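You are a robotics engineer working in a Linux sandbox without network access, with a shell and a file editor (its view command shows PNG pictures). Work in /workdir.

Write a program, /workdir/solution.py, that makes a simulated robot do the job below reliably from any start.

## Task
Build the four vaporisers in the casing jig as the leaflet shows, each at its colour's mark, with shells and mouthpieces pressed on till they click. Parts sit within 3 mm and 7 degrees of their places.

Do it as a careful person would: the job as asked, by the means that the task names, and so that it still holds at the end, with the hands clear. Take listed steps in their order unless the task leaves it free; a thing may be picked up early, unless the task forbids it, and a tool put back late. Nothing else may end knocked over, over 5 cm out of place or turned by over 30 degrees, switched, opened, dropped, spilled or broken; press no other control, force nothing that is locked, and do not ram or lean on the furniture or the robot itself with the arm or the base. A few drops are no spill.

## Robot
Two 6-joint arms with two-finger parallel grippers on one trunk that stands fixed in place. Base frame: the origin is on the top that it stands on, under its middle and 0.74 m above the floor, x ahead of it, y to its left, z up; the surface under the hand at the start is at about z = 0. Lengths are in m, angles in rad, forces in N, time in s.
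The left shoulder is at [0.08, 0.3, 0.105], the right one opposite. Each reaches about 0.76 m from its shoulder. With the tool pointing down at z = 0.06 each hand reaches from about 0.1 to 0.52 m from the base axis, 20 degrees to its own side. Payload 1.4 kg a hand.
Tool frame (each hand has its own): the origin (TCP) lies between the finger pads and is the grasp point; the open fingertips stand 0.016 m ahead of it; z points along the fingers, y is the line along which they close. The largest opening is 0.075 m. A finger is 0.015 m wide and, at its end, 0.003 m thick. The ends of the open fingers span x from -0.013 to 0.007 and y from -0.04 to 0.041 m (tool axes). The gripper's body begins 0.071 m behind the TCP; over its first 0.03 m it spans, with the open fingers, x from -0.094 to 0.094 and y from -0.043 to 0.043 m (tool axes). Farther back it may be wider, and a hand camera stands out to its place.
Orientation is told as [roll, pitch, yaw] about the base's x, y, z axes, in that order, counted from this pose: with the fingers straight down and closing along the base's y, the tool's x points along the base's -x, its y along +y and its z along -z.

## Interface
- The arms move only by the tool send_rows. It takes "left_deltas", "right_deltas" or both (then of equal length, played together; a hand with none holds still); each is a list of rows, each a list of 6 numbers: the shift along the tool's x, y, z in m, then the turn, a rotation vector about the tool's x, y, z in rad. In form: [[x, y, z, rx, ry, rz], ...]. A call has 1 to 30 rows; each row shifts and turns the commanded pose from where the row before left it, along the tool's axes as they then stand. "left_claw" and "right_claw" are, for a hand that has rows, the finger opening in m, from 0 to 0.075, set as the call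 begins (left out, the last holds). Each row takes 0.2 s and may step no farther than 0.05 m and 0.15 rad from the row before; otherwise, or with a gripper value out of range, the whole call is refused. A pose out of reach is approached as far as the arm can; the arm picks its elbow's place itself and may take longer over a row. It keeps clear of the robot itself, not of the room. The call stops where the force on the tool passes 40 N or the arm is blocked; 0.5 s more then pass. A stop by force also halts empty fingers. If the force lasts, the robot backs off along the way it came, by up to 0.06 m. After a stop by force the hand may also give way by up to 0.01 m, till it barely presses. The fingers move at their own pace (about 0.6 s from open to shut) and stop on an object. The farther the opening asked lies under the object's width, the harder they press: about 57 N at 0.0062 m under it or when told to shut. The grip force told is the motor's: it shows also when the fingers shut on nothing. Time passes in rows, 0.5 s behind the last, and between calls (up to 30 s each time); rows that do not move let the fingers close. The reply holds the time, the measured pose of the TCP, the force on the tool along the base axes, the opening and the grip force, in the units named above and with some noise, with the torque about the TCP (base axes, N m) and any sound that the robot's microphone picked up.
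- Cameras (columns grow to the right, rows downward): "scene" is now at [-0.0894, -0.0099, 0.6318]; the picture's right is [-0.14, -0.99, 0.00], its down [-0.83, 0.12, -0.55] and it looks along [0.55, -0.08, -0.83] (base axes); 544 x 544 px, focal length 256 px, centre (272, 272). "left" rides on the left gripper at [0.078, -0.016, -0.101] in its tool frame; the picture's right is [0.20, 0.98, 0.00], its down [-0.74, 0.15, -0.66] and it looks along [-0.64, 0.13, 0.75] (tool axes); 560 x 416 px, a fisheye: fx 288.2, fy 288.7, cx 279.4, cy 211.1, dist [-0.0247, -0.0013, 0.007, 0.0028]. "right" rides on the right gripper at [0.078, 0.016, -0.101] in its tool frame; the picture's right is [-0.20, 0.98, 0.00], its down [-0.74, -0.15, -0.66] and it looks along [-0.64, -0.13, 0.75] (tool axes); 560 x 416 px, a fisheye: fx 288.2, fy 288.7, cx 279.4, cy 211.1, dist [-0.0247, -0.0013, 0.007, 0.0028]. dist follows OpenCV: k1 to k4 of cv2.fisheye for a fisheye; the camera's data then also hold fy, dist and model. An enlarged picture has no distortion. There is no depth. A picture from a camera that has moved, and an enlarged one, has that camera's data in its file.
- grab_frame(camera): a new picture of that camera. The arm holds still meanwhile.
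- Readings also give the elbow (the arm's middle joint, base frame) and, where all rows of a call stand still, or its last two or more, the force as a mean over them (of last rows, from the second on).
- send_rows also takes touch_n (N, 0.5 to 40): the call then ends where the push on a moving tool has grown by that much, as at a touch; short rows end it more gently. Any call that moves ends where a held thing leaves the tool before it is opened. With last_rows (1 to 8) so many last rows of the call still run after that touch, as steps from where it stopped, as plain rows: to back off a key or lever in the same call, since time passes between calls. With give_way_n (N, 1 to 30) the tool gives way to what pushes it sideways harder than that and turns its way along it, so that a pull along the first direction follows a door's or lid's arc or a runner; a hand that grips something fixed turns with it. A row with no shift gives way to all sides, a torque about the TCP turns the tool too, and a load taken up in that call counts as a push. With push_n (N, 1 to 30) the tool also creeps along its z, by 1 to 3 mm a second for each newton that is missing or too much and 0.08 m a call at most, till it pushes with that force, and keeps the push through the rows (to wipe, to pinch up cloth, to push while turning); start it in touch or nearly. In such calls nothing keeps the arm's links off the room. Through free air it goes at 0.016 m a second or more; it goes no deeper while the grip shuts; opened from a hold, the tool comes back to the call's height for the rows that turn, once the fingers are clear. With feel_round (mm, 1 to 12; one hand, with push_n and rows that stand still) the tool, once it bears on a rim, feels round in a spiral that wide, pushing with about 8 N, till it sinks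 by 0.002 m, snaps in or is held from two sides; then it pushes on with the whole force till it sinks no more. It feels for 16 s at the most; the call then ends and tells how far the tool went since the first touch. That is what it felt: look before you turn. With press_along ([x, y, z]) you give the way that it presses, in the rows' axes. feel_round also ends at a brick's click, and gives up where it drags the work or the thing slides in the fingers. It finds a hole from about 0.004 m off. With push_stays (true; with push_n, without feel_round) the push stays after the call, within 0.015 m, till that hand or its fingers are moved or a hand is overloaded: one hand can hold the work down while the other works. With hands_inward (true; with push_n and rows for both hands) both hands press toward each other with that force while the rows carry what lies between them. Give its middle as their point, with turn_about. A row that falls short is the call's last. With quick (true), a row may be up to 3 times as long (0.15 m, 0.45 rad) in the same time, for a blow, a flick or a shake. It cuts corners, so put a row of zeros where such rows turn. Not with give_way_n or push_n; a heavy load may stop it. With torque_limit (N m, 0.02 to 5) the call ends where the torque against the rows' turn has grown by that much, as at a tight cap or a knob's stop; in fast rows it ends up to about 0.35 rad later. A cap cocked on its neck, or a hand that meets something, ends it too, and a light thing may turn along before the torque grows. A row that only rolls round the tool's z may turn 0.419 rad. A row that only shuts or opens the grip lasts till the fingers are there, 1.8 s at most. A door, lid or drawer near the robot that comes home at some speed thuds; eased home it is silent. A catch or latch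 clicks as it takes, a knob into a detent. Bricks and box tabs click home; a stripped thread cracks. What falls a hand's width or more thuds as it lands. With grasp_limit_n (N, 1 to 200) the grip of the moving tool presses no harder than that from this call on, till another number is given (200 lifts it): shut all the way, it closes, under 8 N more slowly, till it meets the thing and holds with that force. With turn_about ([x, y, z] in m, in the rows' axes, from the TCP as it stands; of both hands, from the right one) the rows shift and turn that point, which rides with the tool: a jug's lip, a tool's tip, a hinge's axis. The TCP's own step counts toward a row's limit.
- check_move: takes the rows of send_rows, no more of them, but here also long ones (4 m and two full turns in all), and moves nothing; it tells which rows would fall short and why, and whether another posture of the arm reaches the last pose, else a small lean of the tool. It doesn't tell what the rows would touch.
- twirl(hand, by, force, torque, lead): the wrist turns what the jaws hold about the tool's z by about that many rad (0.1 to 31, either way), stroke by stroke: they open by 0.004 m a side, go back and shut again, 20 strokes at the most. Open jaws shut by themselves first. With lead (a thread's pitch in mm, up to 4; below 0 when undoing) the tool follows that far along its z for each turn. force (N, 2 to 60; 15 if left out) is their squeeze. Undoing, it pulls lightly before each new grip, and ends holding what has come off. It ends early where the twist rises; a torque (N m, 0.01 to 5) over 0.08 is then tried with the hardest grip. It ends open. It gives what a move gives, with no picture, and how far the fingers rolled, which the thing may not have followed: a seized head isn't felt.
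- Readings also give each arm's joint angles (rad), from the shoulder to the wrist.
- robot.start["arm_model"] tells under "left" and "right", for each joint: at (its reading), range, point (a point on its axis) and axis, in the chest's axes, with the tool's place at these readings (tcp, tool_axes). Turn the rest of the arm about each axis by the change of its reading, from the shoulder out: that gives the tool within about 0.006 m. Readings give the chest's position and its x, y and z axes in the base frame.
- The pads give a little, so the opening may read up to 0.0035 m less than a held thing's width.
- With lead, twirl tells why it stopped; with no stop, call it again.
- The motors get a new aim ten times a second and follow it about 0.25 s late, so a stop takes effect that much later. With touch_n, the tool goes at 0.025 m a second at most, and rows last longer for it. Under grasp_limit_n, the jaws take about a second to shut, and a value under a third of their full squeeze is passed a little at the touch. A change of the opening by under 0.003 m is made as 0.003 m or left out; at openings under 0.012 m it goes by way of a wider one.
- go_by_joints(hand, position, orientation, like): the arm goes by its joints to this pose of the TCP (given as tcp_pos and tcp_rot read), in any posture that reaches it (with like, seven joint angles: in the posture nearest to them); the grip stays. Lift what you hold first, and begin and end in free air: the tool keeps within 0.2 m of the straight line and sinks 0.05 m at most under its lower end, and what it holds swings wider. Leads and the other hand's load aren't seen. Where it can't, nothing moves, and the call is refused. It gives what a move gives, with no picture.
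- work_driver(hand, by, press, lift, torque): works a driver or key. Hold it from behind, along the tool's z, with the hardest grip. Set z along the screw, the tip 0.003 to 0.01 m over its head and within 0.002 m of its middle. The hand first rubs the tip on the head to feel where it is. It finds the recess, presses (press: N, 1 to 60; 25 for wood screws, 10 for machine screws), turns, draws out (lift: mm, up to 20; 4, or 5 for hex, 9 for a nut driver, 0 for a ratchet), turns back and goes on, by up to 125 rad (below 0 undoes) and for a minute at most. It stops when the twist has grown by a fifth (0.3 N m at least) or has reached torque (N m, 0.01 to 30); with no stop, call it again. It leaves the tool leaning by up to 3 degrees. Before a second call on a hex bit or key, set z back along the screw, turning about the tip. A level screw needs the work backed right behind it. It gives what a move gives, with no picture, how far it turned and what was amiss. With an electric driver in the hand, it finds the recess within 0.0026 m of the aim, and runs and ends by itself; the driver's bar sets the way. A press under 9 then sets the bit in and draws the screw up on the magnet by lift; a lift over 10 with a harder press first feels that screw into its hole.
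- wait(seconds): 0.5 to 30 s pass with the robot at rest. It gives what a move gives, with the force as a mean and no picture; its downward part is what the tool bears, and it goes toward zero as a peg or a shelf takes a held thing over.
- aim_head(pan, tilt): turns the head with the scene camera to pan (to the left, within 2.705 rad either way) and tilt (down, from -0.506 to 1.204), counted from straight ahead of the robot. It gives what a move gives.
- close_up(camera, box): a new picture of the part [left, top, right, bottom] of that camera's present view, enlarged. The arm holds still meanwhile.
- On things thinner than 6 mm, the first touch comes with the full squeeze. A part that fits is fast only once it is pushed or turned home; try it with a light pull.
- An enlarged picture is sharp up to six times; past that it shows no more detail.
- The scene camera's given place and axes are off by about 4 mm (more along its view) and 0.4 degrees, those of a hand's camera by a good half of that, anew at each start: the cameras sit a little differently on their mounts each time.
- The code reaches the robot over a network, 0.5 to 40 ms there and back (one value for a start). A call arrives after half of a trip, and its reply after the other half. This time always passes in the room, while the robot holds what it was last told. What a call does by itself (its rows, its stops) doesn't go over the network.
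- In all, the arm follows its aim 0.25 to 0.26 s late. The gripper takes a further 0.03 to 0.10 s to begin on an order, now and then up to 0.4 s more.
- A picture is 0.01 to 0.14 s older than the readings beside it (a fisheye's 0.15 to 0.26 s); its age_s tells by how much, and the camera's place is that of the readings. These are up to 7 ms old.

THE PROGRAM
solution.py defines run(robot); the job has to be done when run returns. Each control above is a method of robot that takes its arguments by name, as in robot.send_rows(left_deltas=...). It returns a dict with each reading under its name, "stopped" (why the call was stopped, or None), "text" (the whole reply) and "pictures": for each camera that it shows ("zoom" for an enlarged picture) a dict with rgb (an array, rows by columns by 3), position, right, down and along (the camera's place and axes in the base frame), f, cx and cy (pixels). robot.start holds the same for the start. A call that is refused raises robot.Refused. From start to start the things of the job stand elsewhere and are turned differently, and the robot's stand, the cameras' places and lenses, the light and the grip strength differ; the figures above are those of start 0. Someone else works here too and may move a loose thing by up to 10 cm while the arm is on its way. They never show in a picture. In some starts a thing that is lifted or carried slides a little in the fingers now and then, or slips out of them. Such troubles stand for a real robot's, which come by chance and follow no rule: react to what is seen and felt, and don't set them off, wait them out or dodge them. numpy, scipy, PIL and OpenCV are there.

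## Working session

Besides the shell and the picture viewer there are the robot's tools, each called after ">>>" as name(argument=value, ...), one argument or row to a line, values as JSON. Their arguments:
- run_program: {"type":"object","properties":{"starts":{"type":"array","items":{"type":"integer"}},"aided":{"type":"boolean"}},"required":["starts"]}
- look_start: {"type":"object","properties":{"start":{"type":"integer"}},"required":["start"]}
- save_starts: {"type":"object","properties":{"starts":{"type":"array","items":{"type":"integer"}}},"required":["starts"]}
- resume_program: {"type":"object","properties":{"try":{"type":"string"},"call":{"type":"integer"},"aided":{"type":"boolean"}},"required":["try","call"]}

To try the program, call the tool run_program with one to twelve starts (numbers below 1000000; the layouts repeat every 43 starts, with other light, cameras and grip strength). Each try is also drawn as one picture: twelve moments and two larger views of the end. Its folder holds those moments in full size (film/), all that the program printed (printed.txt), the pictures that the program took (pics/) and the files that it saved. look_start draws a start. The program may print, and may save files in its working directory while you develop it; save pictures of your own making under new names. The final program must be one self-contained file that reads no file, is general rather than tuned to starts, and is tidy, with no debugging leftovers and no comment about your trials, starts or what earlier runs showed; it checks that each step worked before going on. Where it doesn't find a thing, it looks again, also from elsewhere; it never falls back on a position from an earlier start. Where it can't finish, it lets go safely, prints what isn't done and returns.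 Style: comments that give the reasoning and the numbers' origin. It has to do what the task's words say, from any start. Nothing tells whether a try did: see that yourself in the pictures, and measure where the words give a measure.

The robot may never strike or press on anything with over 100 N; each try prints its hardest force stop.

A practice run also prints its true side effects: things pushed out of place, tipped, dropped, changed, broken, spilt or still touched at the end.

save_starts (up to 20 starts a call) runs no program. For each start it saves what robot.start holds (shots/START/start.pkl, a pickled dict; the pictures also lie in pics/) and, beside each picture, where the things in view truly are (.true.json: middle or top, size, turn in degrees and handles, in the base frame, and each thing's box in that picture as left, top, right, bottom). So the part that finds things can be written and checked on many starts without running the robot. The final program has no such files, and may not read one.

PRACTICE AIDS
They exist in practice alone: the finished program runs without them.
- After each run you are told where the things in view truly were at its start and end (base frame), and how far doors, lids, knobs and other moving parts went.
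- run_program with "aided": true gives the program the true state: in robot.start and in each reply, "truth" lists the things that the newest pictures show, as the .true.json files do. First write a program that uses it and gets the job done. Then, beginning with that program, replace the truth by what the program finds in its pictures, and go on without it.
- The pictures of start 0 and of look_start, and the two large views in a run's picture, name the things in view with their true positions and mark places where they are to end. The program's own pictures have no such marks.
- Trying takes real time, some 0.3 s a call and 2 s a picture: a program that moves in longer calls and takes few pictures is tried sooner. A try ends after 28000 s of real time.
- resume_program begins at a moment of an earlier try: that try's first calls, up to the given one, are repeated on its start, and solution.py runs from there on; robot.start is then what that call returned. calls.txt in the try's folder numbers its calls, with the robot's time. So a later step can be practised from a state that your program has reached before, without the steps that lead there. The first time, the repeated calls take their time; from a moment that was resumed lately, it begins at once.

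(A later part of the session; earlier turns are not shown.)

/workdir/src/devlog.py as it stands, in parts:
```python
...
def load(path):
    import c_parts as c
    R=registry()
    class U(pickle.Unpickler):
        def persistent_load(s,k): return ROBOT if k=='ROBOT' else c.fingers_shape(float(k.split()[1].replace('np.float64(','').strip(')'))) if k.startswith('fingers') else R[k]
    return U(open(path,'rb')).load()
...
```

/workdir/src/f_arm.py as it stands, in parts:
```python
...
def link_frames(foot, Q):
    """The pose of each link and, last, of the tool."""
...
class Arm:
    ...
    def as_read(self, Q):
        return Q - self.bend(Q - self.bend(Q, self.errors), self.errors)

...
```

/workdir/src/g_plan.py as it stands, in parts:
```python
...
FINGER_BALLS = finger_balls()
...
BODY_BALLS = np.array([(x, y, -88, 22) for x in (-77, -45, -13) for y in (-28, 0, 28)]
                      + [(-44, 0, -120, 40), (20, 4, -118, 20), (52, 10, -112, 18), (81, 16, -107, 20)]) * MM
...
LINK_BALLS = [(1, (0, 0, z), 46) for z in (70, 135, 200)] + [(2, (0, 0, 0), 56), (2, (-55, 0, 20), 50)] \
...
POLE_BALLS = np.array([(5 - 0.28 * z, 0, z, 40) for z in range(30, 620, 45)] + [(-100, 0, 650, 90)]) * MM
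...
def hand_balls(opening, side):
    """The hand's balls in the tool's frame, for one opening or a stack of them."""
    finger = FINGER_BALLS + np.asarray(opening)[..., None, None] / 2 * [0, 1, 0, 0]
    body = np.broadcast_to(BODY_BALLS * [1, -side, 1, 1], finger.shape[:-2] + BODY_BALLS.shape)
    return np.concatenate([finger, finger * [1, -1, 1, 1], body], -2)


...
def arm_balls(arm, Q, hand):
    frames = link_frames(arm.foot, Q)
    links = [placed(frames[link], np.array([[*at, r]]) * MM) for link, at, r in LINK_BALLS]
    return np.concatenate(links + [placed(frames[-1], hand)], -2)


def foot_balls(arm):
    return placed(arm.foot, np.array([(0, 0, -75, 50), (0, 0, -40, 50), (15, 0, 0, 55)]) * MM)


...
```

```bash
cd /workdir; cat src/i_hands.py
```

```text
from h_bench import *  # DEV


# ---------------------------------------------------------------------------
# Handling: taking a part, setting it down, and building it in.
# ---------------------------------------------------------------------------
# Where a part that catches on an edge is tried next, in mm along and across the camera's
# view. Along it the pictures tell least.
PECKS = np.array([(0, 0), (0, 0), (1.2, 0), (-1.2, 0), (0, 0.9), (0, -0.9), (2.3, 0), (-2.3, 0),
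                  (1.2, 1.2), (-1.2, -1.2), (1.2, -1.2), (-1.2, 1.2)]) * MM


class Hands(Bench):
    # -- Loose parts ------------------------------------------------------------

    def fit_loose(self, arm, part, margin):
        view = arm.look(apply(part.T, part.shape.corners), margin)
        T, others = part.T, self.near(part.middle, part)
        if not part.kind.symmetric:
            marks = [facing(view, part, arm.find(view, part.shape, way, part.doubt, others, trust=np.inf),
                            others + arm.screens()) for way in (T, T @ HALF_TURN)]
            dev.say("   facing %.2f %.2f" % tuple(marks))  # DEV
            T = T @ HALF_TURN if marks[1] > marks[0] + 0.03 else T
        fit = arm.find(view, part.shape, T, part.doubt, others, trust=0.75)
        dev.fit(view, fit, part.name)  # DEV
        dev.say("   sharp %.2f surprise %.1f" % (fit.sharpness, fit.surprise), dev.six(gap(T, fit.world)))  # DEV
        return fit

    def sight(self, arm, part, margin=16 * MM):
        """Finds where this arm will meet a loose part. One that lies as was thought has a support
        of 0.75 or more; otherwise it is sought all round that place, in any pose."""
        believed = Thing(part.name, part.shape, part.T)
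        fit = self.fit_loose(arm, part, margin)
        if fit.support < 0.75:
            view = arm.look(apply(part.T, part.shape.corners), 70 * MM)
            for askew in (False, True):
                part.lose(believed.middle)
                self.search(view, self.robot_screens() + arm.screens(), norm(believed.middle - view.C[:3, 3]), [part], askew)
                dev.scene(view, [part], self.parts)  # DEV
                if part.T is not None:
                    fit = max(fit, self.fit_loose(arm, part, margin), key=lambda f: f.sharpness)
                if fit.support > 0.75:
                    break
        if fit.support < 0.6:
            self.misread.append(believed)
            part.lose(believed.middle)
            raise Trouble(f"the {part.name} is not where it was seen")
        part.T, part.doubt = fit.world, fit.doubt + spread(1, 0.5)

    # -- The part in the hand ---------------------------------------------------

    def feel_load(self, arm, view, others):
        """Measures how the held part sits in the fingers; True if it is seen there.

        It can slide down between them, and swing a little about the line that they close along. But
        it seldom does, while glossy sides and a white ground often make a wrong pose fit fairly well:
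        so the pose that it had is given up only for one that fits clearly better.
        """
        M, back = inv(arm.mount), inv(view.C)
        others = [(t.shape, back @ t.T) for t in others] + [(arm.screens()[0].shape, M)]
        pinch, R = TIP / 2 * UP, turn6(M[:3, :3])
        down = np.r_[-arm.tool[2, :3] * [1, 0, 1], 0, 0, 0]

        def fit_from(start, T, shifts, turns, slide, slack):
            lever = np.eye(6)
            lever[:3, 3:] = -skew(T[:3, 3] - pinch)
            prior = lever @ spread(shifts, turns) @ lever.T + np.outer(down, down) * slide ** 2
            return Fit(view, arm.load, M @ T, R @ prior @ R.T, others, slack, M @ start)

        def swung(degrees):
            return shift(*pinch) @ pose(ry(degrees * DEG)) @ shift(*-pinch) @ arm.in_hand

        # Each fit is tied to the grip, since errors along the line of sight would add up from fit to fit.
        tries = ((1 * MM,) if arm.seen_well else (1 * MM, 2 * MM, 5 * MM))
        fit = max((fit_from(arm.in_hand, arm.gripped, [1, 0.5, 1], [1, 2, 1], MM, slack) for slack in tries),
                  key=lambda f: f.evidence)
        if fit.support < 0.8:
            starts = [nudge(arm.in_hand, down * by * MM) for by in (0, 2, 4, 8)] + [swung(a) for a in (-7, 7)]
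            moved = max((fit_from(T, arm.in_hand, [1.5, 0.5, 1.5], [1, 5, 1], 5 * MM, slack)
                         for T in starts for slack in (2 * MM, 6 * MM)[:1 + (T is starts[0])]), key=lambda f: f.evidence)
            dev.say("   still %.2f %.2f %.0f moved %.2f %.2f %.0f" % (fit.support, fit.sharpness, fit.evidence, moved.support, moved.sharpness, moved.evidence), dev.six(gap(fit.T, moved.T)))  # DEV
            if moved.support > 0.6 and moved.evidence > fit.evidence + 0.15 * max(fit.count, 100):
                fit, arm.gripped, arm.seen_well = moved, arm.mount @ moved.T, 0.0
        dev.say("   in hand", dev.six(gap(arm.gripped, arm.mount @ fit.T)), "step", dev.six(gap(arm.in_hand, arm.mount @ fit.T)), "sharp %.2f" % fit.sharpness)  # DEV
        view.load_fit = fit  # DEV
        seen = fit.support > (0.35 if arm.seen_well else 0.5)
        if seen and fit.sharpness > arm.seen_well - 0.12:
            arm.in_hand, arm.seen_well = arm.mount @ fit.T, max(arm.seen_well, fit.sharpness)
        return seen

    def check_load(self, arm):
        view = arm.look(apply(arm.carried, arm.load.corners), 14 * MM)
        seen = self.feel_load(arm, view, self.near(arm.tool[:3, 3]))
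        dev.fit(view, view.load_fit, "held")  # DEV
        return seen

    @staticmethod
    def shifted(move, times=1):
        """Whether the part has moved in the fingers by more than the move's clearances allow for."""
        return not move.begun and not within(move.G, inv(move.arm.in_hand), TIP * UP, times * 4 * MM, times * 6)

    def take(self, move):
        """Grips and lifts a part; leaves it alone if it turns out to lie otherwise than was planned for."""
        arm, part, planned = move.arm, move.part, move.part.T
        self.go(arm, planned @ move.G @ shift(z=-BACK), move.opening)
        self.sight(arm, part)
        if not within(planned, part.T, part.shape.centre, 7 * MM, 9):
            return
        tool = part.T @ move.G
        blocked = arm.line(tool @ shift(z=-0.8 * BACK), tool @ shift(z=-2 * MM), step=8 * MM) or norm(arm.force) > 9
        if not blocked:
            arm.settle(tool, 0.7 * MM)
            pinched = inv(arm.tool) @ part.T @ shift(z=move.height)
            dev.say("   closing", dev.six(gap(inv(move.G), inv(arm.tool) @ part.T)), arm.force)  # DEV
            arm.stay(opening=0.0, grasp_limit_n=part.kind.squeeze)
        width = arm.read("gripper_width")
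        dev.say("   width %.1f of %.1f" % (width / MM, move.width / MM), arm.read("grasp_force"), arm.force)  # DEV
        if blocked or not move.width / 2 < width < move.width + 3 * MM:
            arm.stay(opening=move.opening)
            arm.line(arm.tool @ shift(z=-BACK), step=8 * MM, rest=1)
            part.doubt = part.doubt + spread(2, 2)
            raise Trouble(f"the fingers missed the {part.name}")
        # The jaws have centred the part and squared it up between them.
        meant = inv(move.G) @ shift(z=move.height)
        arm.gripped = arm.in_hand = nudge(meant, gap(meant, pinched) * [1, 0, 1, 0, 1, 0]) @ shift(z=-move.height)
        arm.held, arm.seen_well = part, 0.0
        if not move.begun:
            arm.line(shift(z=LIFT) @ arm.tool, step=8 * MM, rest=1)
            if not self.check_load(arm):
                raise Trouble(f"the {part.name} does not sit in the fingers as it should")

    @staticmethod
    def let_go(move):
        arm = move.arm
        move.part.T, arm.held = arm.carried, None
        arm.stay(opening=move.release)
        if arm.read("gripper_width") < move.release - 2 * MM:  # a finger bears on something and would drag it along
            arm.stay(opening=move.width + 2 * MM)
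        arm.line(arm.tool @ shift(z=-BACK), step=8 * MM, rest=1)

    def set_down(self, move):
        """Lowers the held part till it touches, lets it go, and sees how it has come to rest."""
        arm, part = move.arm, move.part
        self.go(arm, shift(z=LIFT) @ move.target @ inv(arm.in_hand))
        height = 3 * MM if self.check_load(arm) else LIFT
        if self.shifted(move):
            return
        dev.checkpoint("over place " + part.name, self)  # DEV
        over = shift(z=height) @ move.target @ inv(arm.in_hand)
        arm.line(over, step=8 * MM)
        arm.settle(over, 1.5 * MM)
        arm.sink(arm.tool, np.arange(2 * MM, height + 12 * MM, 1.5 * MM), 2.5)
        arm.ease()
        self.let_go(move)
        part.T, part.doubt, part.clicked = move.rest, spread([2.5, 2.5, 0.7], [1, 1, 4]), False
        self.sight(arm, part, 25 * MM)

    def abandon(self, arm):
        """The last resort: lowers the held part onto whatever is under it, and opens the hand."""
        part = arm.held
        low = min(apply(arm.carried, arm.load.corners)[:, 2].min(), arm.tool[2, 3])
        arm.line(shift(z=-low - 5 * MM) @ arm.tool, step=5 * MM, touch_n=8)
        arm.held = None
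        part.lose(arm.carried[:3, 3])
        arm.stay(opening=arm.read("gripper_width") + 12 * MM)
        arm.line(shift(z=LIFT) @ arm.tool @ shift(z=-BACK), step=8 * MM, rest=1)

    # -- Parts in the jig -------------------------------------------------------

    def view_nest(self, arm, nest, points):
        """A picture with the jig in it, which tells where the camera truly is. Returns it with the
        move from true poses to the poses that this arm has to go to for them."""
        view = arm.look(np.vstack([points, nest.T[:3, 3]]), 42 * MM)
        fit = arm.find(view, JIG, self.jig.T, np.zeros((6, 6)), self.things(self.jig))
        view.jig_fit = fit  # DEV
        dev.say("   jig", dev.six(gap(self.jig.T, fit.world)), "sd", dev.six(np.sqrt(np.diag(fit.doubt))))  # DEV
        local = fit.world @ inv(self.jig.T) if fit.support > 0.5 else np.eye(4)
        view.C = inv(local) @ view.C
        view.screens = [Thing(t.name, t.shape, inv(local) @ t.T) for t in arm.screens()]
        return view, local

    def measure(self, view, nest, part, T, doubt, slack=4 * MM):
        """Fits a part that stands in a nest; doubt is in its own axes."""
        inside = nest.parts[2] if part.kind is SEAL else None
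        others = [Thing(t.name, open_shell(t.paint), t.T) if t is inside else t for t in self.near(T[:3, 3], part)]
        R = turn6(T[:3, :3])
        fit = locate(view, part.shape, T, R @ doubt @ R.T + spread(0.25, 0.15), others + view.screens, slack)
        fit.mark = facing(view, part, fit, others + view.screens) if part.kind is CORE else 0.0
        return fit

    def seated(self, view, nest, part):
        """Whether a part sits in its place in the nest; if so, notes just how."""
        kind, seat = part.kind, nest.seats(part.kind)[0]
        doubt = spread([0.8, 0.6, 0.8], [0.6, 0.6, 1.5]) if kind is CORE else spread(1, [0.7, 0.7, 2.5])
        fit = self.measure(view, nest, part, seat, doubt)
        dev.fit(view, [view.jig_fit, fit], "built")  # DEV
        dev.say("   built", dev.own(seat, fit.world), "mark %.2f" % fit.mark, dev.truth(part.name))  # DEV
        # Much of a core's outline is white on white.
        if fit.support < (0.42 if kind is CORE else 0.55) or not within(seat, fit.world, part.shape.centre, 3.5 * MM, 6):
            return False
        if shows_through(view, part.shape, fit, self.jig, self.near(seat[:3, 3], part) + view.screens) > 0.55:
            return False
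        if kind is CORE and fit.mark < max(self.measure(view, nest, part, seat @ HALF_TURN, doubt).mark - 0.1, -0.5):
            return False
        part.T = shift(z=seat[2, 3] - fit.world[2, 3]) @ fit.world
        part.doubt = spread([0.5, 0.5, 0.8], [0.3, 0.3, 0.8])
        return True

    def aim(self, move, nest, lips):
        """Looks at the held part and at what it goes onto. For each of the lips, returns the pose
        that this arm has to bring it down towards for it to pass."""
        arm, kind = move.arm, move.part.kind
        view, local = self.view_nest(arm, nest, apply(arm.carried, arm.load.corners))
        if not self.feel_load(arm, view, self.near(nest.T[:3, 3])):
            raise Trouble(f"the {move.part.name} does not sit in the fingers as it should")
        fits = [view.jig_fit, view.load_fit]  # DEV
        goals = {}
        for lip in lips:
            edge = nest.T @ shift(z=lip)
            # A shell goes over the core, which may lean, and only then onto the cap.
            base = next((part for part in nest.parts[2::-1] if kind is not SHELL or lip > 0.02 or part.kind is CAP), None)
            if base:
                fit = self.measure(view, nest, base, base.T, base.doubt)
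                fits.append(fit)  # DEV
                dev.say("   base", dev.six(gap(base.T, fit.world)))  # DEV
                if fit.count > 80 and fit.support < 0.3 and not move.begun:
                    dev.fit(view, fits, "aim")  # DEV
                    raise Trouble(f"the {base.name} is no longer in its place")
                edge = (fit.world if fit.support > 0.55 else base.T) @ shift(z=kind.level + lip - base.kind.level)
            goals[lip] = local @ shift(z=edge[2, 3] - lip - nest.T[2, 3]) @ nest.under(edge, move.target)
        dev.fit(view, fits, "aim")  # DEV
        return goals

    def depths(self, move, lip):
        """The steps down from 2 mm over a lip: short ones past it, then on till the part must have met
        its seat. Fingers that open inside the shell wedge in it, so with a seal they stay over its rim."""
        kind, end = move.part.kind, -4.5 * MM
        if lip != kind.lips[-1]:
            end = lip - 5.5 * MM
        elif kind is SEAL:
            fingers = placed(inv(move.arm.in_hand), hand_balls(move.release, 1))
            end = max(lip + MM - (fingers[:, 2] - fingers[:, 3]).min(), -MM)
        steps, total = np.r_[3, 4.5, 6, 8:30:2] * MM, lip + 2 * MM - end
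        return [*steps[steps < total - 0.7 * MM], total]

    @staticmethod
    def press(arm, point):
        """Presses harder and harder till it clicks; True if it has. Such fits take up to 30 N."""
        for _ in range(14):
            if "snap" in arm.sounds or arm.force[2] > 34 or arm.bear(point, 4):
                break
            dev.say("      press", dev.six(gap(pose(arm.carried[:3, :3], point), arm.carried)), arm.force.round(1), arm.sounds)  # DEV
        return "snap" in arm.sounds

    def pass_lip(self, move, nest, goals, lips):
        """Brings the held part down past the first of its lips; past the last, on till it is home."""
        arm, kind = move.arm, move.part.kind
        lip, last, presses = lips[0], len(lips) == 1, 0
        for tried, peck in enumerate(PECKS):
            height = gap(goals[lip], arm.carried)[2]
            if tried == 0 and height < lip - 2 * MM:  # it was gripped where it already stood
                met = not last or arm.sink(arm.tool, np.arange(2 * MM, max(height, 0) + 5 * MM, 2 * MM))
            else:
                if height < lip - 2 * MM:
                    arm.line(shift(z=lip - height) @ arm.tool, step=4 * MM)
                guard = dict(touch_n=12) if height > lip + 30 * MM else {}
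                if arm.line(shift(z=lip + 4 * MM) @ goals[lip] @ inv(arm.in_hand), step=5 * MM, rest=1, **guard):
                    break
                if tried < 2 or tried % 2 == 0:
                    goals.update(self.aim(move, nest, lips))
                    if self.shifted(move, 2):
                        break
                along = unit((goals[lip] - arm.camera())[:3, 3] * [1, 1, 0])
                offset = peck[0] * along + peck[1] * np.cross(UP, along) + (lip + 2 * MM) * UP
                over = shift(*offset) @ goals[lip] @ inv(arm.in_hand)
                if arm.line(over):
                    break
                arm.settle(over)
                dev.say("   peck", tried, dev.own(goals[lip], arm.carried), arm.force)  # DEV
                met = arm.sink(over, self.depths(move, lip))
            height = gap(goals[lip], arm.carried)[2]
            dev.say("   lowered", met, "lip %.1f" % (lip / MM), dev.own(goals[lip], arm.carried), arm.force)  # DEV
            # Heights are seen to about 2 mm.
            if not met or height < min(lip - 2.3 * MM, 5 * MM if last else np.inf):
                if not last and met:
                    arm.ease()
                if not (last and kind.clicks) or self.press(arm, goals[lip][:3, 3]):
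                    return
                presses += 1
            arm.ease()
            if presses == 2:
                break
        raise Trouble(f"the {move.part.name} does not go home")

    def build_in(self, move, nest):
        """Puts the held part in its place, lets it go and checks it."""
        arm, part, kind = move.arm, move.part, move.part.kind
        if not move.begun:
            self.go(arm, shift(z=kind.rise + HOVER) @ move.target @ inv(arm.in_hand))
        dev.checkpoint("hover " + part.name, self)  # DEV
        try:
            goals = self.aim(move, nest, kind.lips)
            if self.shifted(move):
                return
            arm.sounds = []
            for k in range(len(kind.lips)):
                self.pass_lip(move, nest, goals, kind.lips[k:])
        except Trouble:
            nest.doubtful = True
            if arm.held:
                arm.ease()
                height = gap(move.target, arm.carried)[2]
                # Pulled off again, it might take the others along; let go, it finds its own way straight.
                if kind.clicks and not move.begun and height < 0.8 * kind.lips[0] - 2 * MM:
                    self.let_go(move)
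                    part.lose()
                else:
                    arm.line(shift(z=kind.rise + HOVER - height) @ arm.tool, step=6 * MM, rest=1)
            raise
        part.clicked = kind.clicks
        arm.ease()
        dev.versus(arm, "in")  # DEV
        self.let_go(move)
        view, _ = self.view_nest(arm, nest, apply(move.target, part.shape.corners))
        if not self.seated(view, nest, part):
            nest.doubtful = True
            part.lose()
            raise Trouble(f"the {part.name} is not seen in its place")
        nest.parts.append(part)
        dev.checkpoint("built " + part.name, self)  # DEV

    def inspect(self, nest):
        """Finds out with a hand's camera what truly stands in a nest. A part is taken to have left
        its place only if two views say so."""
        kind = nest.kind or MOUTHPIECE
        corners = apply(nest.seats(kind)[0], next(iter(kind.shapes.values())).corners)
        points = np.vstack([corners[::len(corners) // 30], apply(self.jig.T, JIG.points[::40])])
        others = [t for t in self.things(self.jig) if t not in nest.parts]
        for last in (False, True):
            arm = self.go_and_see(corners.mean(0), (0.17, 0.22), points, self.rng.random(len(points)), others)
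            if arm is None:
                raise Trouble("no hand can look at the jig")
            view, _ = self.view_nest(arm, nest, corners)
            part = next((p for p in self.missing() if nest.takes(p)), None)
            if part and self.on_its_way(view, nest, part):
                break
            if not nest.parts or self.seated(view, nest, nest.parts[-1]):
                if part is None or last:
                    break
            elif last:
                nest.parts.pop().lose()
                while nest.parts and not self.seated(view, nest, nest.parts[-1]):
                    nest.parts.pop().lose()
        nest.doubtful = False

    def on_its_way(self, view, nest, part):
        """Seeks a missing part in its seat and on the way down to it; True if it is there."""
        kind = part.kind
        if self.seated(view, nest, part):
            if part.clicked or not kind.clicks:
                nest.parts.append(part)
            return True
        heights = np.arange(3 * MM, kind.lips[0] + 4 * MM, (3 + 3 * (kind is SHELL)) * MM)
        ways = [pose(rx(a * DEG)) @ turn for a in ((0,) if kind is SHELL else (0, 15, -15))
                for turn in [np.eye(4), HALF_TURN][:2 - kind.symmetric]]
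        fits = [self.measure(view, nest, part, nest.seats(kind)[0] @ shift(z=height) @ way, spread(2.5, 6), 5 * MM)
                for height in heights for way in ways]
        fit = max(fits, key=lambda f: f.sharpness + f.mark)
        dev.fit(view, fit, "on its way")  # DEV
        dev.say("   at", dev.own(nest.seats(kind)[0], fit.world))  # DEV
        if fit.support > 0.7:
            part.T, part.doubt, part.clicked = fit.world, spread(1.5, 2), False
        return fit.support > 0.7
```

```bash
cd /workdir; cat src/j_job.py; cat src/devlog.py
```

```text
from i_hands import *  # DEV


# ---------------------------------------------------------------------------
# The job: what to do next, and what to do when that goes wrong.
# ---------------------------------------------------------------------------
class Job(Hands):
    TRIES = 12  # so many troubles with one nest, and it is left as it is
    PATIENCE = 40  # the same for the whole job
    ROUNDS = 400  # a job without troubles takes about 70

    def __init__(self, robot):
        super().__init__(robot)
        self.move, self.nest = None, None  # the move under way, and the nest that it is made for
        self.checked = None  # the step at which stock was last taken; None after a trouble
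        self.fumbles = 0  # troubles with the part that is now in the hand

    def step(self):
        """The first of the leaflet's steps that is not done, and the nests that still need it."""
        nests = [nest for nest in self.nests if nest.kind and nest.troubles < self.TRIES]
        nests = [nest for nest in nests if nest in dev.choose(self)]  # DEV
        step = min((len(nest.parts) for nest in nests), default=len(STEPS))
        return step, [nest for nest in nests if len(nest.parts) == step]

    def take_stock(self):
        """Finds out anew where everything is."""
        view, screens = self.survey()
        for nest in self.nests:
            if nest.doubtful or any(nest.takes(part) and part.last_seen is not None
                                    and norm((part.last_seen - nest.T[:3, 3])[:2]) < 0.04 for part in self.missing()):
                self.inspect(nest)
        sought = self.missing()
        patches = self.search(view, screens, 0.75, sought)
        for part in sought:
            if part.T is not None and any(t.shape is part.shape and norm(t.middle - part.middle) < 10 * MM for t in self.misread):
                patches.append(part.middle)
                part.lose()
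        dev.scene(view, self.parts, screens)  # DEV
        for arm in self.arms:
            if not arm.calibrated:
                self.calibrate(arm)
        step, nests = self.step()
        needed = any(nest.takes(part) for nest in nests for part in self.missing())
        if self.missing():
            self.scout(view, screens, patches, 10 if needed else 5 * bool(nests))
        self.checked = step
        dev.checkpoint("stock", self)  # DEV

    def planner(self, part, width=0.0):
        return Planner(self.arms, self.things(), part, self.zone, width)

    def in_the_way(self, nest, part):
        """Whether another loose part is where this one has to come down."""
        seat, kind = nest.seats(part.kind)[0], part.kind
        points = np.vstack([apply(shift(z=z) @ seat, part.shape.points[::5]) for z in np.linspace(0, kind.rise + HOVER, 5)])
        others = [other for other in self.loose() if other is not part]
        return room_among(others, np.c_[points, np.zeros(len(points))]).min() < 2 * MM

    def seats_for(self, part):
        return next(nest for nest in self.nests if part.paint in (nest.colour, WHITE)).seats(part.kind)

    def choose(self, nests):
        """The best move for one of these nests. Where there is none, one that makes room."""
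        options, crowded = [], []
        for nest in nests:
            for part in [part for part in self.loose() if nest.takes(part)]:
                planner, seat = self.planner(part), nest.begun(part)
                if seat is not None:
                    move = planner.straight_in(planner.builds([seat]))
                    move.begun = True
                else:
                    move = Move() if self.in_the_way(nest, part) else planner.to_seat(nest.seats(part.kind))
                if np.isfinite(move.cost):
                    options.append((move.cost + 0.3 * (move.arm is not self.out), move, nest))
                else:
                    crowded.append((nest, part, nest.T[:3, 3] if planner.can_pick() else part.middle))
            if options and not nest.kind.coloured:  # any of the like parts will do for any nest
                break
        if options:
            return min(options, key=lambda option: option[0])[1:]
        for reach in (0.06, 0.11):
            for nest, part, spot in crowded:
                for other in sorted(self.loose(), key=lambda other: norm((other.middle - spot)[:2])):
                    if other is not part and norm((other.middle - spot)[:2]) < reach + other.shape.radius:
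                        move = self.planner(other).aside(self.seats_for(other), [part.middle, nest.T[:3, 3]])
                        if np.isfinite(move.cost):
                            return move, nest
        for nest in nests:
            nest.troubles += 3
        raise Trouble(f"no {nests[0].kind.name} that is still needed can be {'gripped' if crowded else 'found'}")

    def deliver(self):
        """Brings the held part to where it was meant for. If it has slid, that is planned anew;
        after a trouble it is set down, so that stock can be taken."""
        arm, part, nest = self.move.arm, self.move.part, self.nest
        if self.fumbles > 3:
            return self.abandon(arm)
        if self.fumbles or self.shifted(self.move):
            planner, move = self.planner(part, self.move.width), Move()
            if nest.takes(part) and not self.fumbles and not self.in_the_way(nest, part):
                move = planner.to_seat(nest.seats(part.kind))
            if np.isinf(move.cost):
                move = planner.aside(self.seats_for(part), [nest.T[:3, 3]])
            # Failing all else, it goes back to where it was taken from.
            self.move = move if np.isfinite(move.cost) else Move(0, planner, arm, -1, part.T, 3 * MM, part.T)
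            dev.move(self.move, "REPLAN")  # DEV
        if self.move.rest is None:
            self.build_in(self.move, nest)
        else:
            self.set_down(self.move)

    def advance(self):
        """Does the next thing that there is to do; False when nothing is left."""
        if self.out and self.out.held:
            self.deliver()
            return True
        self.unfold()
        self.move, self.nest, self.fumbles = None, None, 0
        step, nests = self.step()
        if step != self.checked:
            self.take_stock()
        elif nests:
            self.move, self.nest = self.choose(nests)
            dev.move(self.move, "MOVE")  # DEV
            self.take(self.move)
        else:
            return False
        return True

    def work(self):
        troubles = 0
        for _ in range(self.ROUNDS):
            try:
                if troubles > self.PATIENCE or not self.advance():
                    return
            except (Trouble, self.robot.Refused, ValueError, cv2.error) as trouble:
                dev.trouble(trouble, self)  # DEV
                print(f"Looking again: {trouble}.")
                troubles, self.checked = troubles + 1, None
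                if self.move:
                    self.fumbles += 1
                    self.nest.troubles += 1
                    if self.move.part.T is not None:
                        self.move.part.failed.append((self.move.arm, self.move.G))

    def close(self):
        """Leaves the hands empty and clear, and tells what is not done."""
        for _ in range(3):
            try:
                if self.out and self.out.held:
                    self.abandon(self.out)
                self.park()
            except (Trouble, self.robot.Refused) as trouble:
                print(f"While parking: {trouble}.")
        undone = [f"{COLOURS[nest.colour]} from its {nest.kind.name} on" for nest in self.nests if nest.kind]
        if not self.nests:
            print("Not done: the jig was not found.")
        else:
            print(f"Not done: {'; '.join(undone)}." if undone else "All four vaporisers are built.")


def run(robot):
    job = Job(robot)
    job.work()
    job.close()
"""Development logging; not part of the solution."""
import os, pickle, time, re, sys, io
import numpy as np, cv2
np.set_printoptions(precision=2, suppress=True, linewidth=200)
ON=False; n=0; clock=0.0; T0=time.time(); file=None; CFG={}; calls=0; ROBOT=None
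class OverTime(BaseException): pass
class Proxy:
    def __init__(s,robot): s._r=robot; s.start=robot.start; s.Refused=robot.Refused
    def __getattr__(s,name):
        f=getattr(s._r,name)
        def call(**k):
            global calls,clock
            if time.time()-T0>CFG['LIMIT']: raise OverTime()
            r=f(**k); calls+=1; clock=r.get('clock',clock); s.last=r
            return r
        return call
def begin(robot):
    global ON,file,ROBOT
    ON=True; file=open('dev.txt','w'); os.makedirs('fits',exist_ok=True)
    exec(open('/workdir/dev/cfg.py').read(),CFG); ROBOT=Proxy(robot); return ROBOT
def say(*a):
    if ON: print('%4.0f %4.0f'%(clock,time.time()-T0),*a,file=file,flush=True)
def reply(arm):
    for l in arm.reply['text'].split('\n'):
        if not re.match(r'(left|right)[_ ](tcp|ft|mean|gripper|grasp|joint|elbow)|clock|chest|head|stops so far',l): say('   !',l[:260])
    if ON: pickle.dump((calls,arm.hand,arm.aim,{k:v for k,v in arm.reply.items() if k not in('pictures','truth')}),open('replies.pkl','ab'))
def six(d): return '(%s)mm (%s)deg'%(' '.join('%.1f'%(x*1e3) for x in d[:3]),' '.join('%.1f'%np.degrees(x) for x in d[3:]))
def registry():
    import c_parts as c
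    R={k:getattr(c,k) for k in dir(c) if isinstance(getattr(c,k),(c.Shape,c.Kind))}
    for k,kind in list(R.items()):
        if isinstance(kind,c.Kind): R.update({f'{k}.{p}':s for p,s in kind.shapes.items()})
    return R
def _view(pic,gains,C):
    from d_view import View
    return View(pic,gains,C)
def dump(obj,path):
    import c_parts as c, d_view
    names={id(v):k for k,v in registry().items()}
    class P(pickle.Pickler):
        def persistent_id(s,o):
            if id(o) in names: return names[id(o)]
            if isinstance(o,Proxy): return 'ROBOT'
            if isinstance(o,c.Shape) and hasattr(o,'opening'): return 'fingers %r'%o.opening
        def reducer_override(s,o):
            if isinstance(o,d_view.View): return _view,(*o.made_of,o.C)
            if isinstance(o,d_view.Outline): return int,()
            return NotImplemented
    with open(path,'wb') as f: P(f).dump(obj)
def load(path):
    import c_parts as c
    R=registry()
    class U(pickle.Unpickler):
        def persistent_load(s,k): return ROBOT if k=='ROBOT' else c.fingers_shape(float(k.split()[1].replace('np.float64(','').strip(')'))) if k.startswith('fingers') else R[k]
    return U(open(path,'rb')).load()
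def checkpoint(tag,*state):
    if ON and CFG.get('CHECK',1) and ROBOT is not None: dump(state,'ck%04d.pkl'%calls); say('   CK',calls,tag)
def resume():
    global calls
    calls=int(re.search(r'ck(\d+)',CFG['RESUME']).group(1)); return load('/workdir/runs/'+CFG['RESUME'])
def picture(view): return np.ascontiguousarray(np.clip(view.image*125,0,255).astype('u1')[...,::-1])
def overlay(im,fits):
    for f in fits:
        if hasattr(f,'outline') and f.count:
            f.outline.move(f.T)
            for (u,v),m,g in zip(f.outline.uv,f.miss,f.found):
                cv2.circle(im,(int(u*16),int(v*16)),14,(255,0,255) if g>.5 and abs(m)<2 else (0,255,255),-1,cv2.LINE_AA,4)
    return im
def fit(view,fits,tag):
    global n
    if not ON: return
    fits=fits if isinstance(fits,(list,tuple)) else [fits]
    im=overlay(picture(view),fits)
    n+=1; cv2.putText(im,'%d %s %.0fs'%(n,tag,clock),(4,16),0,0.5,(255,255,255),1,cv2.LINE_AA)
    cv2.imwrite('fits/%03d.jpg'%n,im,[1,88])
    dump((tag,view,fits),'fits/%03d.pkl'%n)
    say('   #%d'%n,tag,' '.join('sup %.2f n %d'%(f.support,f.count) for f in fits))
def scene(view,parts,*more):
    if not ON: return
    global n
    from d_view import Outline,inv
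    im=picture(view)
    for p in parts:
        if p.T is not None:
            for u,v in Outline(view,p.shape,inv(view.C)@p.T,most=60).uv: cv2.circle(im,(int(u*16),int(v*16)),14,(255,0,255),-1,cv2.LINE_AA,4)
    n+=1; cv2.imwrite('fits/%03d.jpg'%n,im,[1,88]); dump(('scene',view,parts,*more),'fits/%03d.pkl'%n)
    say('   #%d scene; missing'%n,[p.name for p in parts if p.T is None])
def start_number(): return int(re.search(r'start(\d+)',os.getcwd()).group(1))
def choose(job): return [job.nests[k] for k in CFG.get('NESTS',{}).get(start_number(),range(4))]
def truth(name=''):
    """aided runs: what the newest pictures show"""
    return [(t['name'],t['centre'],t.get('tilt'),t.get('yaw')) for t in ROBOT.last.get('truth') or [] if name in t['name']][:2]
def own(A,B):
    """B seen from A, in A's axes"""
    from a_geom import gap,turn6
    return six(turn6(A[:3,:3].T)@gap(A,B))
def move(m,tag):
    say(tag,m.part.name,m.arm.hand,"cost %.1f width %.0f height %.0f lean %.0f"%(m.cost,m.width*1e3,m.height*1e3,np.degrees(np.arccos(np.clip(-m.G[2,2],-1,1)))),"final" if m.rest is None else "via tilt %.0f at %s"%(np.degrees(np.arccos(np.clip(m.target[2,2],-1,1))),(m.rest[:2,3]*1e3).round()))
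def trouble(t,job):
    import traceback
    say('TROUBLE',t)
    if type(t).__name__!='Trouble': say(traceback.format_exc())
def versus(arm,tag):
    """aided: the held part as reckoned, and truly"""
    from a_geom import apply
    if arm.held.kind.name not in CFG.get('VERSUS',()): return
    T=arm.tool@arm.in_hand; c=apply(T,arm.held.shape.centre); v=arm.look(apply(T,arm.held.shape.corners),0.02); fit(v,[],tag)
    t=min(ROBOT.last.get('truth') or [],key=lambda t:np.linalg.norm(np.array(t['centre'])-c),default=None)
    if t: say('   versus',tag,(c*1e3).round(1),'tilt %.1f'%np.degrees(np.arccos(T[2,2])),'true',t['centre'],t.get('tilt'))
```

```bash
cd /workdir; ls dev; cat dev/exp_body.py; cat dev/ed.py; grep -h "   ! " runs/018_start*/dev.txt | grep -i "reach" | cut -c1-230
```

```text
__pycache__
body.py
builtcore.py
calfit.py
cfg.py
detfeat.py
dettest.py
ed.py
exp.py
exp_body.py
exp_go.py
exp_lean.py
exp_mouth.py
exp_servo.py
exp_stiff.py
fits.py
handsearch.py
heldset.py
heldtest.py
hyst.py
jigfit.py
kin.py
lashfit.py
lashfit2.py
mkobs.py
models.py
mos.py
obs.py
partfit.py
plantest.py
refit.py
rep.py
scn.py
servo.py
shapefit.py
stats.py
stub.py
viz.py
from j_job import *
import pickle,time
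def run(robot):
    job=Job(robot); job.unfold(); rng=np.random.default_rng(dev.start_number())
    arm=job.arms[dev.start_number()%2]; other=job.arms[1-dev.start_number()%2]
    r=robot.close_up(camera=arm.hand,box=[100,100,300,300]); print(sorted(r)); print(r['text'][:700])
    space=Space(arm,other,[]); out=[]; t0=time.time()
    start=joints_for(arm.read_foot,arm.aim)
    while time.time()-t0<200:
        Q=rng.uniform(LOWEST,HIGHEST,(3000,6)); T=link_frames(arm.read_foot,Q)[-1]; P=T[:,:3,3]
        ok=(P[:,2]>0.01)&(P[:,2]<0.25)&(P[:,0]>-0.08)&(T[:,2,2]<0.1)
        Q=Q[ok]; room,floor=space.rooms(Q,0.04); Q=Q[(room<0.01)&(room>-0.04)&(floor>0)]
        for q in Q[:10]:
            path=np.linspace(start,q,200); rr=space.room(path,0.04)
            # dense rows only where my model is within 70 mm
            s=np.r_[np.linspace(0,0.5,9)[1:],np.linspace(0.5,1,23)[1:]]
            W=start+s[:,None]*(q-start); poses=[arm.aim,*link_frames(arm.read_foot,W)[-1]]
            rows=[[float(x) for x in (*D[:3,3],*rotvec(D[:3,:3]))] for D in (inv(A)@B for A,B in zip(poses,poses[1:]))]
            try: text=robot.check_move(**{arm.hand+'_deltas':rows})['text']
            except robot.Refused as e: text='REFUSED '+str(e)
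            out.append((arm.hand,W,text))
    pickle.dump(out,open('body.pkl','wb')); print(len(out))
def sub(f,a,b):
    f=f if '/' in f else '/workdir/src/'+f+'.py'
    s=open(f).read(); assert s.count(a)==1,(f,a[:80],s.count(a)); open(f,'w').write(s.replace(a,b))
def cut(f,a,b,new):
    """replace from the start of a up to (not including) b"""
    f=f if '/' in f else '/workdir/src/'+f+'.py'
    s=open(f).read(); assert s.count(a)==1,(f,a[:80],s.count(a)); i=s.index(a); j=s.index(b,i+1) if b else len(s); open(f,'w').write(s[:i]+new+s[j:])
 510  888    ! right hand out of reach, approached as far as the arm can: row 2 (row 2: the arm would meet the robot's body; short by 0.007 m and 0.0 rad)
 510  889    ! right hand out of reach, approached as far as the arm can: row 1 (row 1: the arm would meet the robot's body; short by 0.004 m and 0.0 rad)
 521  912    ! right hand out of reach, approached as far as the arm can: row 1 (row 1: the arm would meet the robot's body; short by 0.008 m and 0.07 rad)
 206  375    ! left hand out of reach, approached as far as the arm can: row 4 (row 4: the arm would meet the robot's body; short by 0.008 m and 0.0 rad)
 223  406    ! left hand out of reach, approached as far as the arm can: row 16 (row 16: the arm would meet the robot's body; short by 0.014 m and 0.052 rad)
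 223  407    ! left hand out of reach, approached as far as the arm can: row 1 (row 1: the arm would meet the robot's body; short by 0.003 m and 0.017 rad)
1094 1967    ! right hand out of reach, approached as far as the arm can: row 5 (row 5: the arm would meet the robot's body; short by 0.007 m and 0.0 rad)
1095 1968    ! right hand out of reach, approached as far as the arm can: row 1 (row 1: the arm would meet the robot's body; short by 0.007 m and 0.035 rad)
 516  944    ! left hand out of reach, approached as far as the arm can: row 2 (row 2: the arm would meet the robot's body; short by 0.003 m and 0.0 rad)
 690 1262    ! right hand out of reach, approached as far as the arm can: row 2 (row 2: the arm would meet the robot's body; short by 0.008 m and 0.0 rad)
 691 1264    ! right hand out of reach, approached as far as the arm can: row 1 (row 1: the arm would meet the robot's body; short by 0.004 m and 0.0 rad)
 692 1265    ! right hand out of reach, approached as far as the arm can: row 1 (row 1: the arm would meet the robot's body; short by 0.008 m and 0.0 rad)
 693 1268    ! right hand out of reach, approached as far as the arm can: row 1 (row 1: the arm would meet the robot's body; short by 0.009 m and 0.0 rad)
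 694 1270    ! right hand out of reach, approached as far as the arm can: row 1 (row 1: the arm would meet the robot's body; short by 0.009 m and 0.0 rad)
 699 1277    ! right hand out of reach, approached as far as the arm can: row 2 (row 2: the arm would meet the other arm; short by 0.007 m and 0.0 rad)
 871 1616    ! right hand out of reach, approached as far as the arm can: row 1 (row 1: the arm would meet the robot's body; short by 0.006 m and 0.0 rad)
 872 1618    ! right hand out of reach, approached as far as the arm can: row 1 (row 1: the arm would meet the robot's body; short by 0.01 m and 0.0 rad)
 874 1621    ! right hand out of reach, approached as far as the arm can: row 1 (row 1: the arm would meet the robot's body; short by 0.011 m and 0.0 rad)
 875 1624    ! right hand out of reach, approached as far as the arm can: row 1 (row 1: the arm would meet the robot's body; short by 0.011 m and 0.0 rad)
```

```bash
cd /workdir; cat dev/handsearch.py; cat dev/scn.py; cat dev/plantest.py
```

```text
"""how Search does on scouting views: each known loose part in view is taken out and sought"""
import sys,re,glob,copy; sys.path[:0]=['/workdir/src','/workdir/dev']
import devlog as dev
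from j_job import *
np.set_printoptions(precision=2,suppress=True,linewidth=200)
EXTRA={('018_start1',107):('red shell',113),('018_start3',85):('core',89)}
def cases(runs):
    for d in sorted(glob.glob(f'/workdir/runs/{runs}')):
        job=None
        for n in re.findall(r'#(\d+) scene',open(d+'/dev.txt').read()):
            rec=dev.load(d+'/fits/%03d.pkl'%int(n)); view=rec[1]
            if view.C[2,3]>0.55 or len(rec[2])<20: continue
            job=job or dev.load(sorted(glob.glob(d+'/ck*.pkl'))[-1])[0]
            parts,screens=rec[2],rec[3]; key=(d.split('/')[-1],int(n))
            if key in EXTRA:
                later=dev.load(d+'/fits/%03d.pkl'%EXTRA[key][1])[2]
                for p,q in zip(parts,later):
                    if p.T is None and q.T is not None: p.T=q.T
            for p in parts:
                if p.T is None or (abs(apply(inv(job.jig.T),p.middle)[:2])<(0.11,0.008)).all(): continue
                others=[q for q in parts if q.T is not None and q is not p]
                if in_sight(view,view.C,apply(p.T,p.shape.corners),others+screens).mean()>0.9: yield key,job,view,p,others,screens
if __name__=='__main__':
    ok=0;n=0
    for key,job,view,p,others,screens in cases(sys.argv[1]):
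        T=p.T; mid=p.middle; S=Search(view,job.furniture[:3]+job.base[1:],screens,job.zone,norm(mid-view.C[:3,3]))
        log=[]; j=S.judge
        def judge(*a):
            r=j(*a); log.append((r[0],r[1],r[2],getattr(S,'last',None))); return r
        S.judge=judge; p.T=None; S.run([p],others)
        near=[l for l in log if norm(apply(l[2],p.shape.centre)-mid)<0.03]; b=max(near,key=lambda l:l[0],default=None)
        good=p.T is not None and norm(p.middle-mid)<0.012 and abs(p.T[2,2]-T[2,2])<0.3; n+=1; ok+=good
        if not good or b[1]<2.7: print(key,p.name,'t%.0f'%np.degrees(np.arccos(T[2,2])),'d%.2f'%norm(mid-view.C[:3,3]),'OK' if good else 'MISS' if p.T is None else 'WRONG',b and ('suits %.2f'%b[1],b[3],((apply(b[2],p.shape.centre)-mid)*1e3).round(),'t%.0f'%np.degrees(np.arccos(b[2][2,2]))))
        p.T=T
    print(ok,n)
import sys; sys.path.insert(0,'/workdir/dev')
from mos import *
def scene(s):
    L=load(f'/workdir/runs/004_start{s}/log.pkl'); m,fr=mosaic(L)
    v=View(m,white_balance(fr['rgb'][200:350,200:350])); J=find_jig(v)
    R=v.C[:3,:3].T
    F=Fit(v,JIG,inv(v.C)@J,spread([6,6,12],0.4)+spread(0,[0,0,3],R),slack=8*MM)
    Jw=v.C@F.T; J=pose(rz(np.arctan2(Jw[1,0],Jw[0,0])),[Jw[0,3],Jw[1,3],0]); v.C=J@inv(F.T)
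    return v,J,F,L
if __name__=='__main__':
  for s,pts in ((3,dict(lidbot=[(428,380),(517,380),(536,252)],leaf=[(634,211),(932,216)],leaf2=[(199,204),(495,206),(511,120)],wall=[(1110,125),(1300,440),(600,120)],rack=[(713,280),(885,281)],plate=[(461,507),(455,573),(260,570),(836,507),(843,574)],pole=[(596,593),(701,593),(648,540)])),
   (10,dict(lidbot=[(196,1078),(297,1078),(337,945)],leaf=[(466,898),(779,898)],leaf2=[(304,894),(340,803)],wall=[(972,796),(1120,1150)],rack=[(543,971),(732,959)],plate=[(455,1211),(448,1280),(853,1210)],pole=[(598,1303),(710,1303),(654,1245)])),
   (14,dict(lidbot=[(205,1773),(300,1774),(340,1660)],leaf=[(453,1617),(726,1618)],leaf2=[(310,1613),(346,1535)],wall=[(900,1533),(1070,2040)],rack=[(501,1683),(670,1683)],plate=[(474,1891),(468,1952),(822,1892)],pole=[(598,1970),(696,1970),(647,1922)]))):
    v,J,F,L=scene(s); k=v.size[0]/1300; off={3:0,10:697,14:1394}[s]; print(s,'jig',J[:2,3],round(F.support,2))
    for n,P in pts.items():
        W=v.on_plane((np.array(P)-[0,off])*k,0); print('  ',n,((W-(J[:3,3] if n not in('plate','pole') else 0))[:,:2]*1000).round().tolist())
    top={3:[(407,339),(506,339),(522,208),(433,208)],10:[(155,1031),(267,1031),(303,897),(207,897)],14:[(163,1735),(266,1735),(303,1616),(215,1616)]}[s]
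    for z in (0.09,0.1,0.11): print('   lidtop',z,((v.on_plane((np.array(top)-[0,off])*k,z)-J[:3,3])[:,:2]*1000).round().tolist())
import sys; sys.path.insert(0,'/workdir/src')
from g_plan import *
import pickle,time,os; ONLY=os.environ.get('ONLY')
np.set_printoptions(precision=2,suppress=True,linewidth=200)
class R: start=pickle.load(open('/workdir/shots/0/start.pkl','rb'))
arms=[Arm(R,h) for h in ('left','right')]
def fixtures(J,rack):
    return [Thing('jig',JIG,J),Thing('rack',RACK,rack),Thing('leaflet',LEAFLET,J@shift(0,0.212)),Thing('lid',LID,J@shift(-.42,.045)),
     Thing('wall',Shape([block(MIXED,0,900,100,1400)],spacing=1),J@shift(0.57,0)),Thing('wall',Shape([block(MIXED,0,900,1800,100)],spacing=1),J@shift(0,0.46)),
     Thing('pole',Shape([block(MIXED,0,45,110,110,54)],spacing=1),shift(0.005))]
for k in STEPS: t=time.time(); print(k.name,len(grips_of(k).G),round(time.time()-t,2),end='; ')
print()
for s in [int(a) for a in sys.argv[1:]]:
    lay=pickle.load(open(f'/tmp/lay{s}.pkl','rb')); J=lay['J']; parts=new_parts()
    for p,T in zip(parts,lay["parts"]): p.T=None if T is None else shift(z=max(0,-apply(T,p.shape.corners)[:,2].min()))@T
    fx=fixtures(J,lay['rack']); print('start',s,J[:2,3]); t=time.time()
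    for kind in STEPS:
        out=[]
        for n,p in enumerate([p for p in parts if p.kind is kind]):
            seat=J@shift((n-1.5)*PITCH*MM,0,PLATE*MM+kind.level)
            txt=''
            for _ in range(4):
                if p.T is None: txt='none'; break
                if ONLY and ONLY not in p.name: break
                m=Planner(arms,fx+[q for q in parts if q.T is not None],p,lambda P,m:(lambda x,y,_:-0.37+m<x<0.52-m and y+m<(0.225 if abs(x)<0.21+m else 0.4))(*apply(inv(J),P))).to_seat([seat,seat@HALF_TURN][:1+kind.symmetric])
                if np.isinf(m.cost): txt+=' FAIL%s t%.0f'%(p.middle[:2],np.arccos(p.T[2,2])/DEG); break
                txt+='%s%.1f w%.0f a%.0f'%(m.arm.hand[0],m.cost,m.width/MM,np.arccos(-m.G[2,2])/DEG)
                if m.rest is None: break
                txt+='>t%.0f>'%(np.arccos(np.clip(m.target[2,2],-1,1))/DEG); p.T=m.rest
            p.T=seat; out.append(txt)
        print('  ',kind.name[:5],' | '.join(out))
    print('   time %.0f'%(time.time()-t))
```

```bash
cd /workdir; export OMP_NUM_THREADS=1 OPENBLAS_NUM_THREADS=1; cat dev/body.py | head -40; cat > /tmp/b1.py <<'E'
import sys,glob; sys.path[:0]=['/workdir/src','/workdir/dev']
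import devlog as dev
from j_job import *
for d in sorted(glob.glob('/workdir/runs/01[5-8]_start*')):
    cks=sorted(glob.glob(d+'/ck*.pkl'))
    if not cks: continue
    try: job=dev.load(cks[-1])[0]
    except Exception as e: print(d,'x'); continue
    for arm in job.arms:
        for Q in getattr(arm,'barred',[]):
            other=job.arms[arm is job.arms[0]]
            class A: foot=arm.read_foot
            class O: foot=other.read_foot
            q=arm.as_read(Q); balls=arm_balls(A,q,hand_balls(0.04,arm.side)); 
            res=[]
            for name,B in (('pole',POLE_BALLS),('ofoot',foot_balls(O)),('parked',arm_balls(O,PARKED,BODY_BALLS))):
                D=cdist(balls[:,:3],B[:,:3])-B[:,3]-balls[:,3:]; i,j=np.unravel_index(D.argmin(),D.shape); res.append('%s %.0f b%d/%d'%(name,D.min()*1e3,i,j))
            n=len(LINK_BALLS); B=np.vstack([foot_balls(A),balls[:3]]); D=cdist(balls[n-3:,:3],B[:,:3])-B[:,3]-balls[n-3:,3:]; i,j=np.unravel_index(D.argmin(),D.shape); res.append('own %.0f b%d/%d'%(D.min()*1e3,i+n-3,j))
            print(d[-10:],arm.hand,q.round(2),(link_frames(A.foot,q)[-1][:3,3]*1e3).round(),res)
print(len(LINK_BALLS),len(FINGER_BALLS))
E
python3 /tmp/b1.py
```

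```text
import sys,pickle,re,collections; sys.path[:0]=['/workdir/dev','/workdir/src']
from g_plan import *
D=pickle.load(open('../runs/017_start0/body.pkl','rb'))+pickle.load(open('../runs/017_start1/body.pkl','rb'))
class A: pass
def arm_(side):
    a=A(); a.foot=shift(.06,.3*side,.105); a.side=side; return a
good=[];bad=[]
for h,W,t in D:
    side=1 if h=='left' else -1; m=re.search(r'\(row (\d+): ([a-zA-Z \']+)',t)
    if t.startswith('REF'): continue
    k=int(m.group(1))-1 if m else 30
    good+=[(side,q) for q in W[max(k-4,0):k]]
    if m: bad.append((side,W[k],m.group(2),W[k-1]))
def parts(side,Q):
    a=arm_(side);o=arm_(-side); B=arm_balls(a,Q,hand_balls(0.04,side)); n=len(LINK_BALLS)
    def d(X,Y):
        M=cdist(X[:,:3],Y[:,:3])-X[:,3:]-Y[:,3]; return M.min(),*np.unravel_index(M.argmin(),M.shape)
    return dict(pole=d(B,POLE_BALLS),foot=d(B[n-3:],foot_balls(a)),upper=d(B[n-3:],B[:3]),other=d(B,np.vstack([foot_balls(o),arm_balls(o,PARKED,BODY_BALLS)]))),B
if __name__=='__main__':
    rows=collections.defaultdict(list)
    for side,q,why,q0 in bad:
        p,B=parts(side,q); k=min(p,key=lambda k:p[k][0]); rows[k,why[-9:]].append(p[k][0]*1e3)
        if p[k][0]>0.03 and k=='pole' and len(rows[k,why[-9:]])%6==0: print(k,p[k],B[p[k][1]].round(3)*[1,side,1,1])
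    for k,v in rows.items(): print(k,len(v),np.percentile(v,[0,10,50,90,97,100]).round())
    rows=collections.defaultdict(list)
    for side,q in good:
        p,B=parts(side,q)
        for k in p: rows[k].append(p[k][0]*1e3)
    for k,v in rows.items(): print('good',k,len(v),np.percentile(v,[0,1,5,10,30]).round())
/workdir/runs/015_start0 x
/workdir/runs/015_start1 x
/workdir/runs/015_start3 x
/workdir/runs/015_start5 x
018_start0 right [ 1.66  0.84  1.26  1.14  0.99 -1.5 ] [185. 154.  82.] ['pole 21 b5/5', 'ofoot 29 b8/2', 'parked 29 b8/0', 'own 195 b7/5']
018_start0 right [ 1.63  0.81  1.29  1.09  0.97 -1.5 ] [197. 152.  86.] ['pole 31 b5/5', 'ofoot 26 b8/2', 'parked 24 b8/0', 'own 194 b7/5']
018_start1 left [-0.58 -0.03  2.44  1.13 -0.17  0.45] [162. 289.  26.] ['pole 209 b110/0', 'ofoot 408 b8/2', 'parked 425 b7/0', 'own 1 b120/3']
018_start1 left [-0.32 -0.55  2.5   1.22  0.03  0.75] [156. 294.  55.] ['pole 228 b98/1', 'ofoot 449 b98/2', 'parked 462 b110/0', 'own -4 b103/2']
018_start1 right [ 1.63  0.8   1.26  1.19  0.66 -1.5 ] [173. 137.  49.] ['pole 33 b5/5', 'ofoot 31 b8/2', 'parked 27 b8/0', 'own 195 b7/5']
018_start2 left [-1.66  0.83  1.29  1.16 -0.94  1.44] [ 181. -142.   70.] ['pole 19 b5/5', 'ofoot 33 b8/2', 'parked 37 b8/0', 'own 193 b7/5']
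018_start2 right [1.46 0.83 1.08 0.66 0.6  0.77] [190. 252.  48.] ['pole 79 b3/5', 'ofoot 1 b116/2', 'parked 18 b8/0', 'own 203 b7/5']
018_start2 right [1.46 0.83 1.07 0.67 0.59 0.76] [190. 252.  50.] ['pole 80 b3/5', 'ofoot 2 b116/2', 'parked 20 b8/0', 'own 203 b7/5']
018_start2 right [1.46 0.83 1.07 0.67 0.59 0.76] [190. 252.  50.] ['pole 80 b3/5', 'ofoot 2 b116/2', 'parked 20 b8/0', 'own 203 b7/5']
018_start2 right [1.46 0.83 1.07 0.67 0.59 0.76] [190. 252.  50.] ['pole 80 b3/5', 'ofoot 2 b116/2', 'parked 20 b8/0', 'own 203 b7/5']
018_start2 right [1.47 0.79 1.05 0.73 0.59 0.77] [181. 247.  70.] ['pole 81 b3/5', 'ofoot 7 b54/2', 'parked 25 b8/1', 'own 204 b7/5']
018_start2 right [ 1.69  0.74  1.33  1.1   0.87 -1.44] [162. 146.  85.] ['pole 16 b5/6', 'ofoot 54 b111/2', 'parked 42 b8/0', 'own 191 b7/5']
018_start2 right [ 1.69  0.75  1.34  1.09  0.87 -1.44] [162. 146.  81.] ['pole 16 b5/6', 'ofoot 53 b8/2', 'parked 42 b8/0', 'own 191 b7/5']
018_start2 right [ 1.69  0.75  1.34  1.09  0.87 -1.44] [162. 146.  81.] ['pole 16 b5/6', 'ofoot 54 b8/2', 'parked 42 b8/0', 'own 191 b7/5']
018_start2 right [ 1.69  0.75  1.34  1.09  0.87 -1.44] [162. 146.  81.] ['pole 16 b5/6', 'ofoot 54 b8/2', 'parked 42 b8/0', 'own 191 b7/5']
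10 49
```

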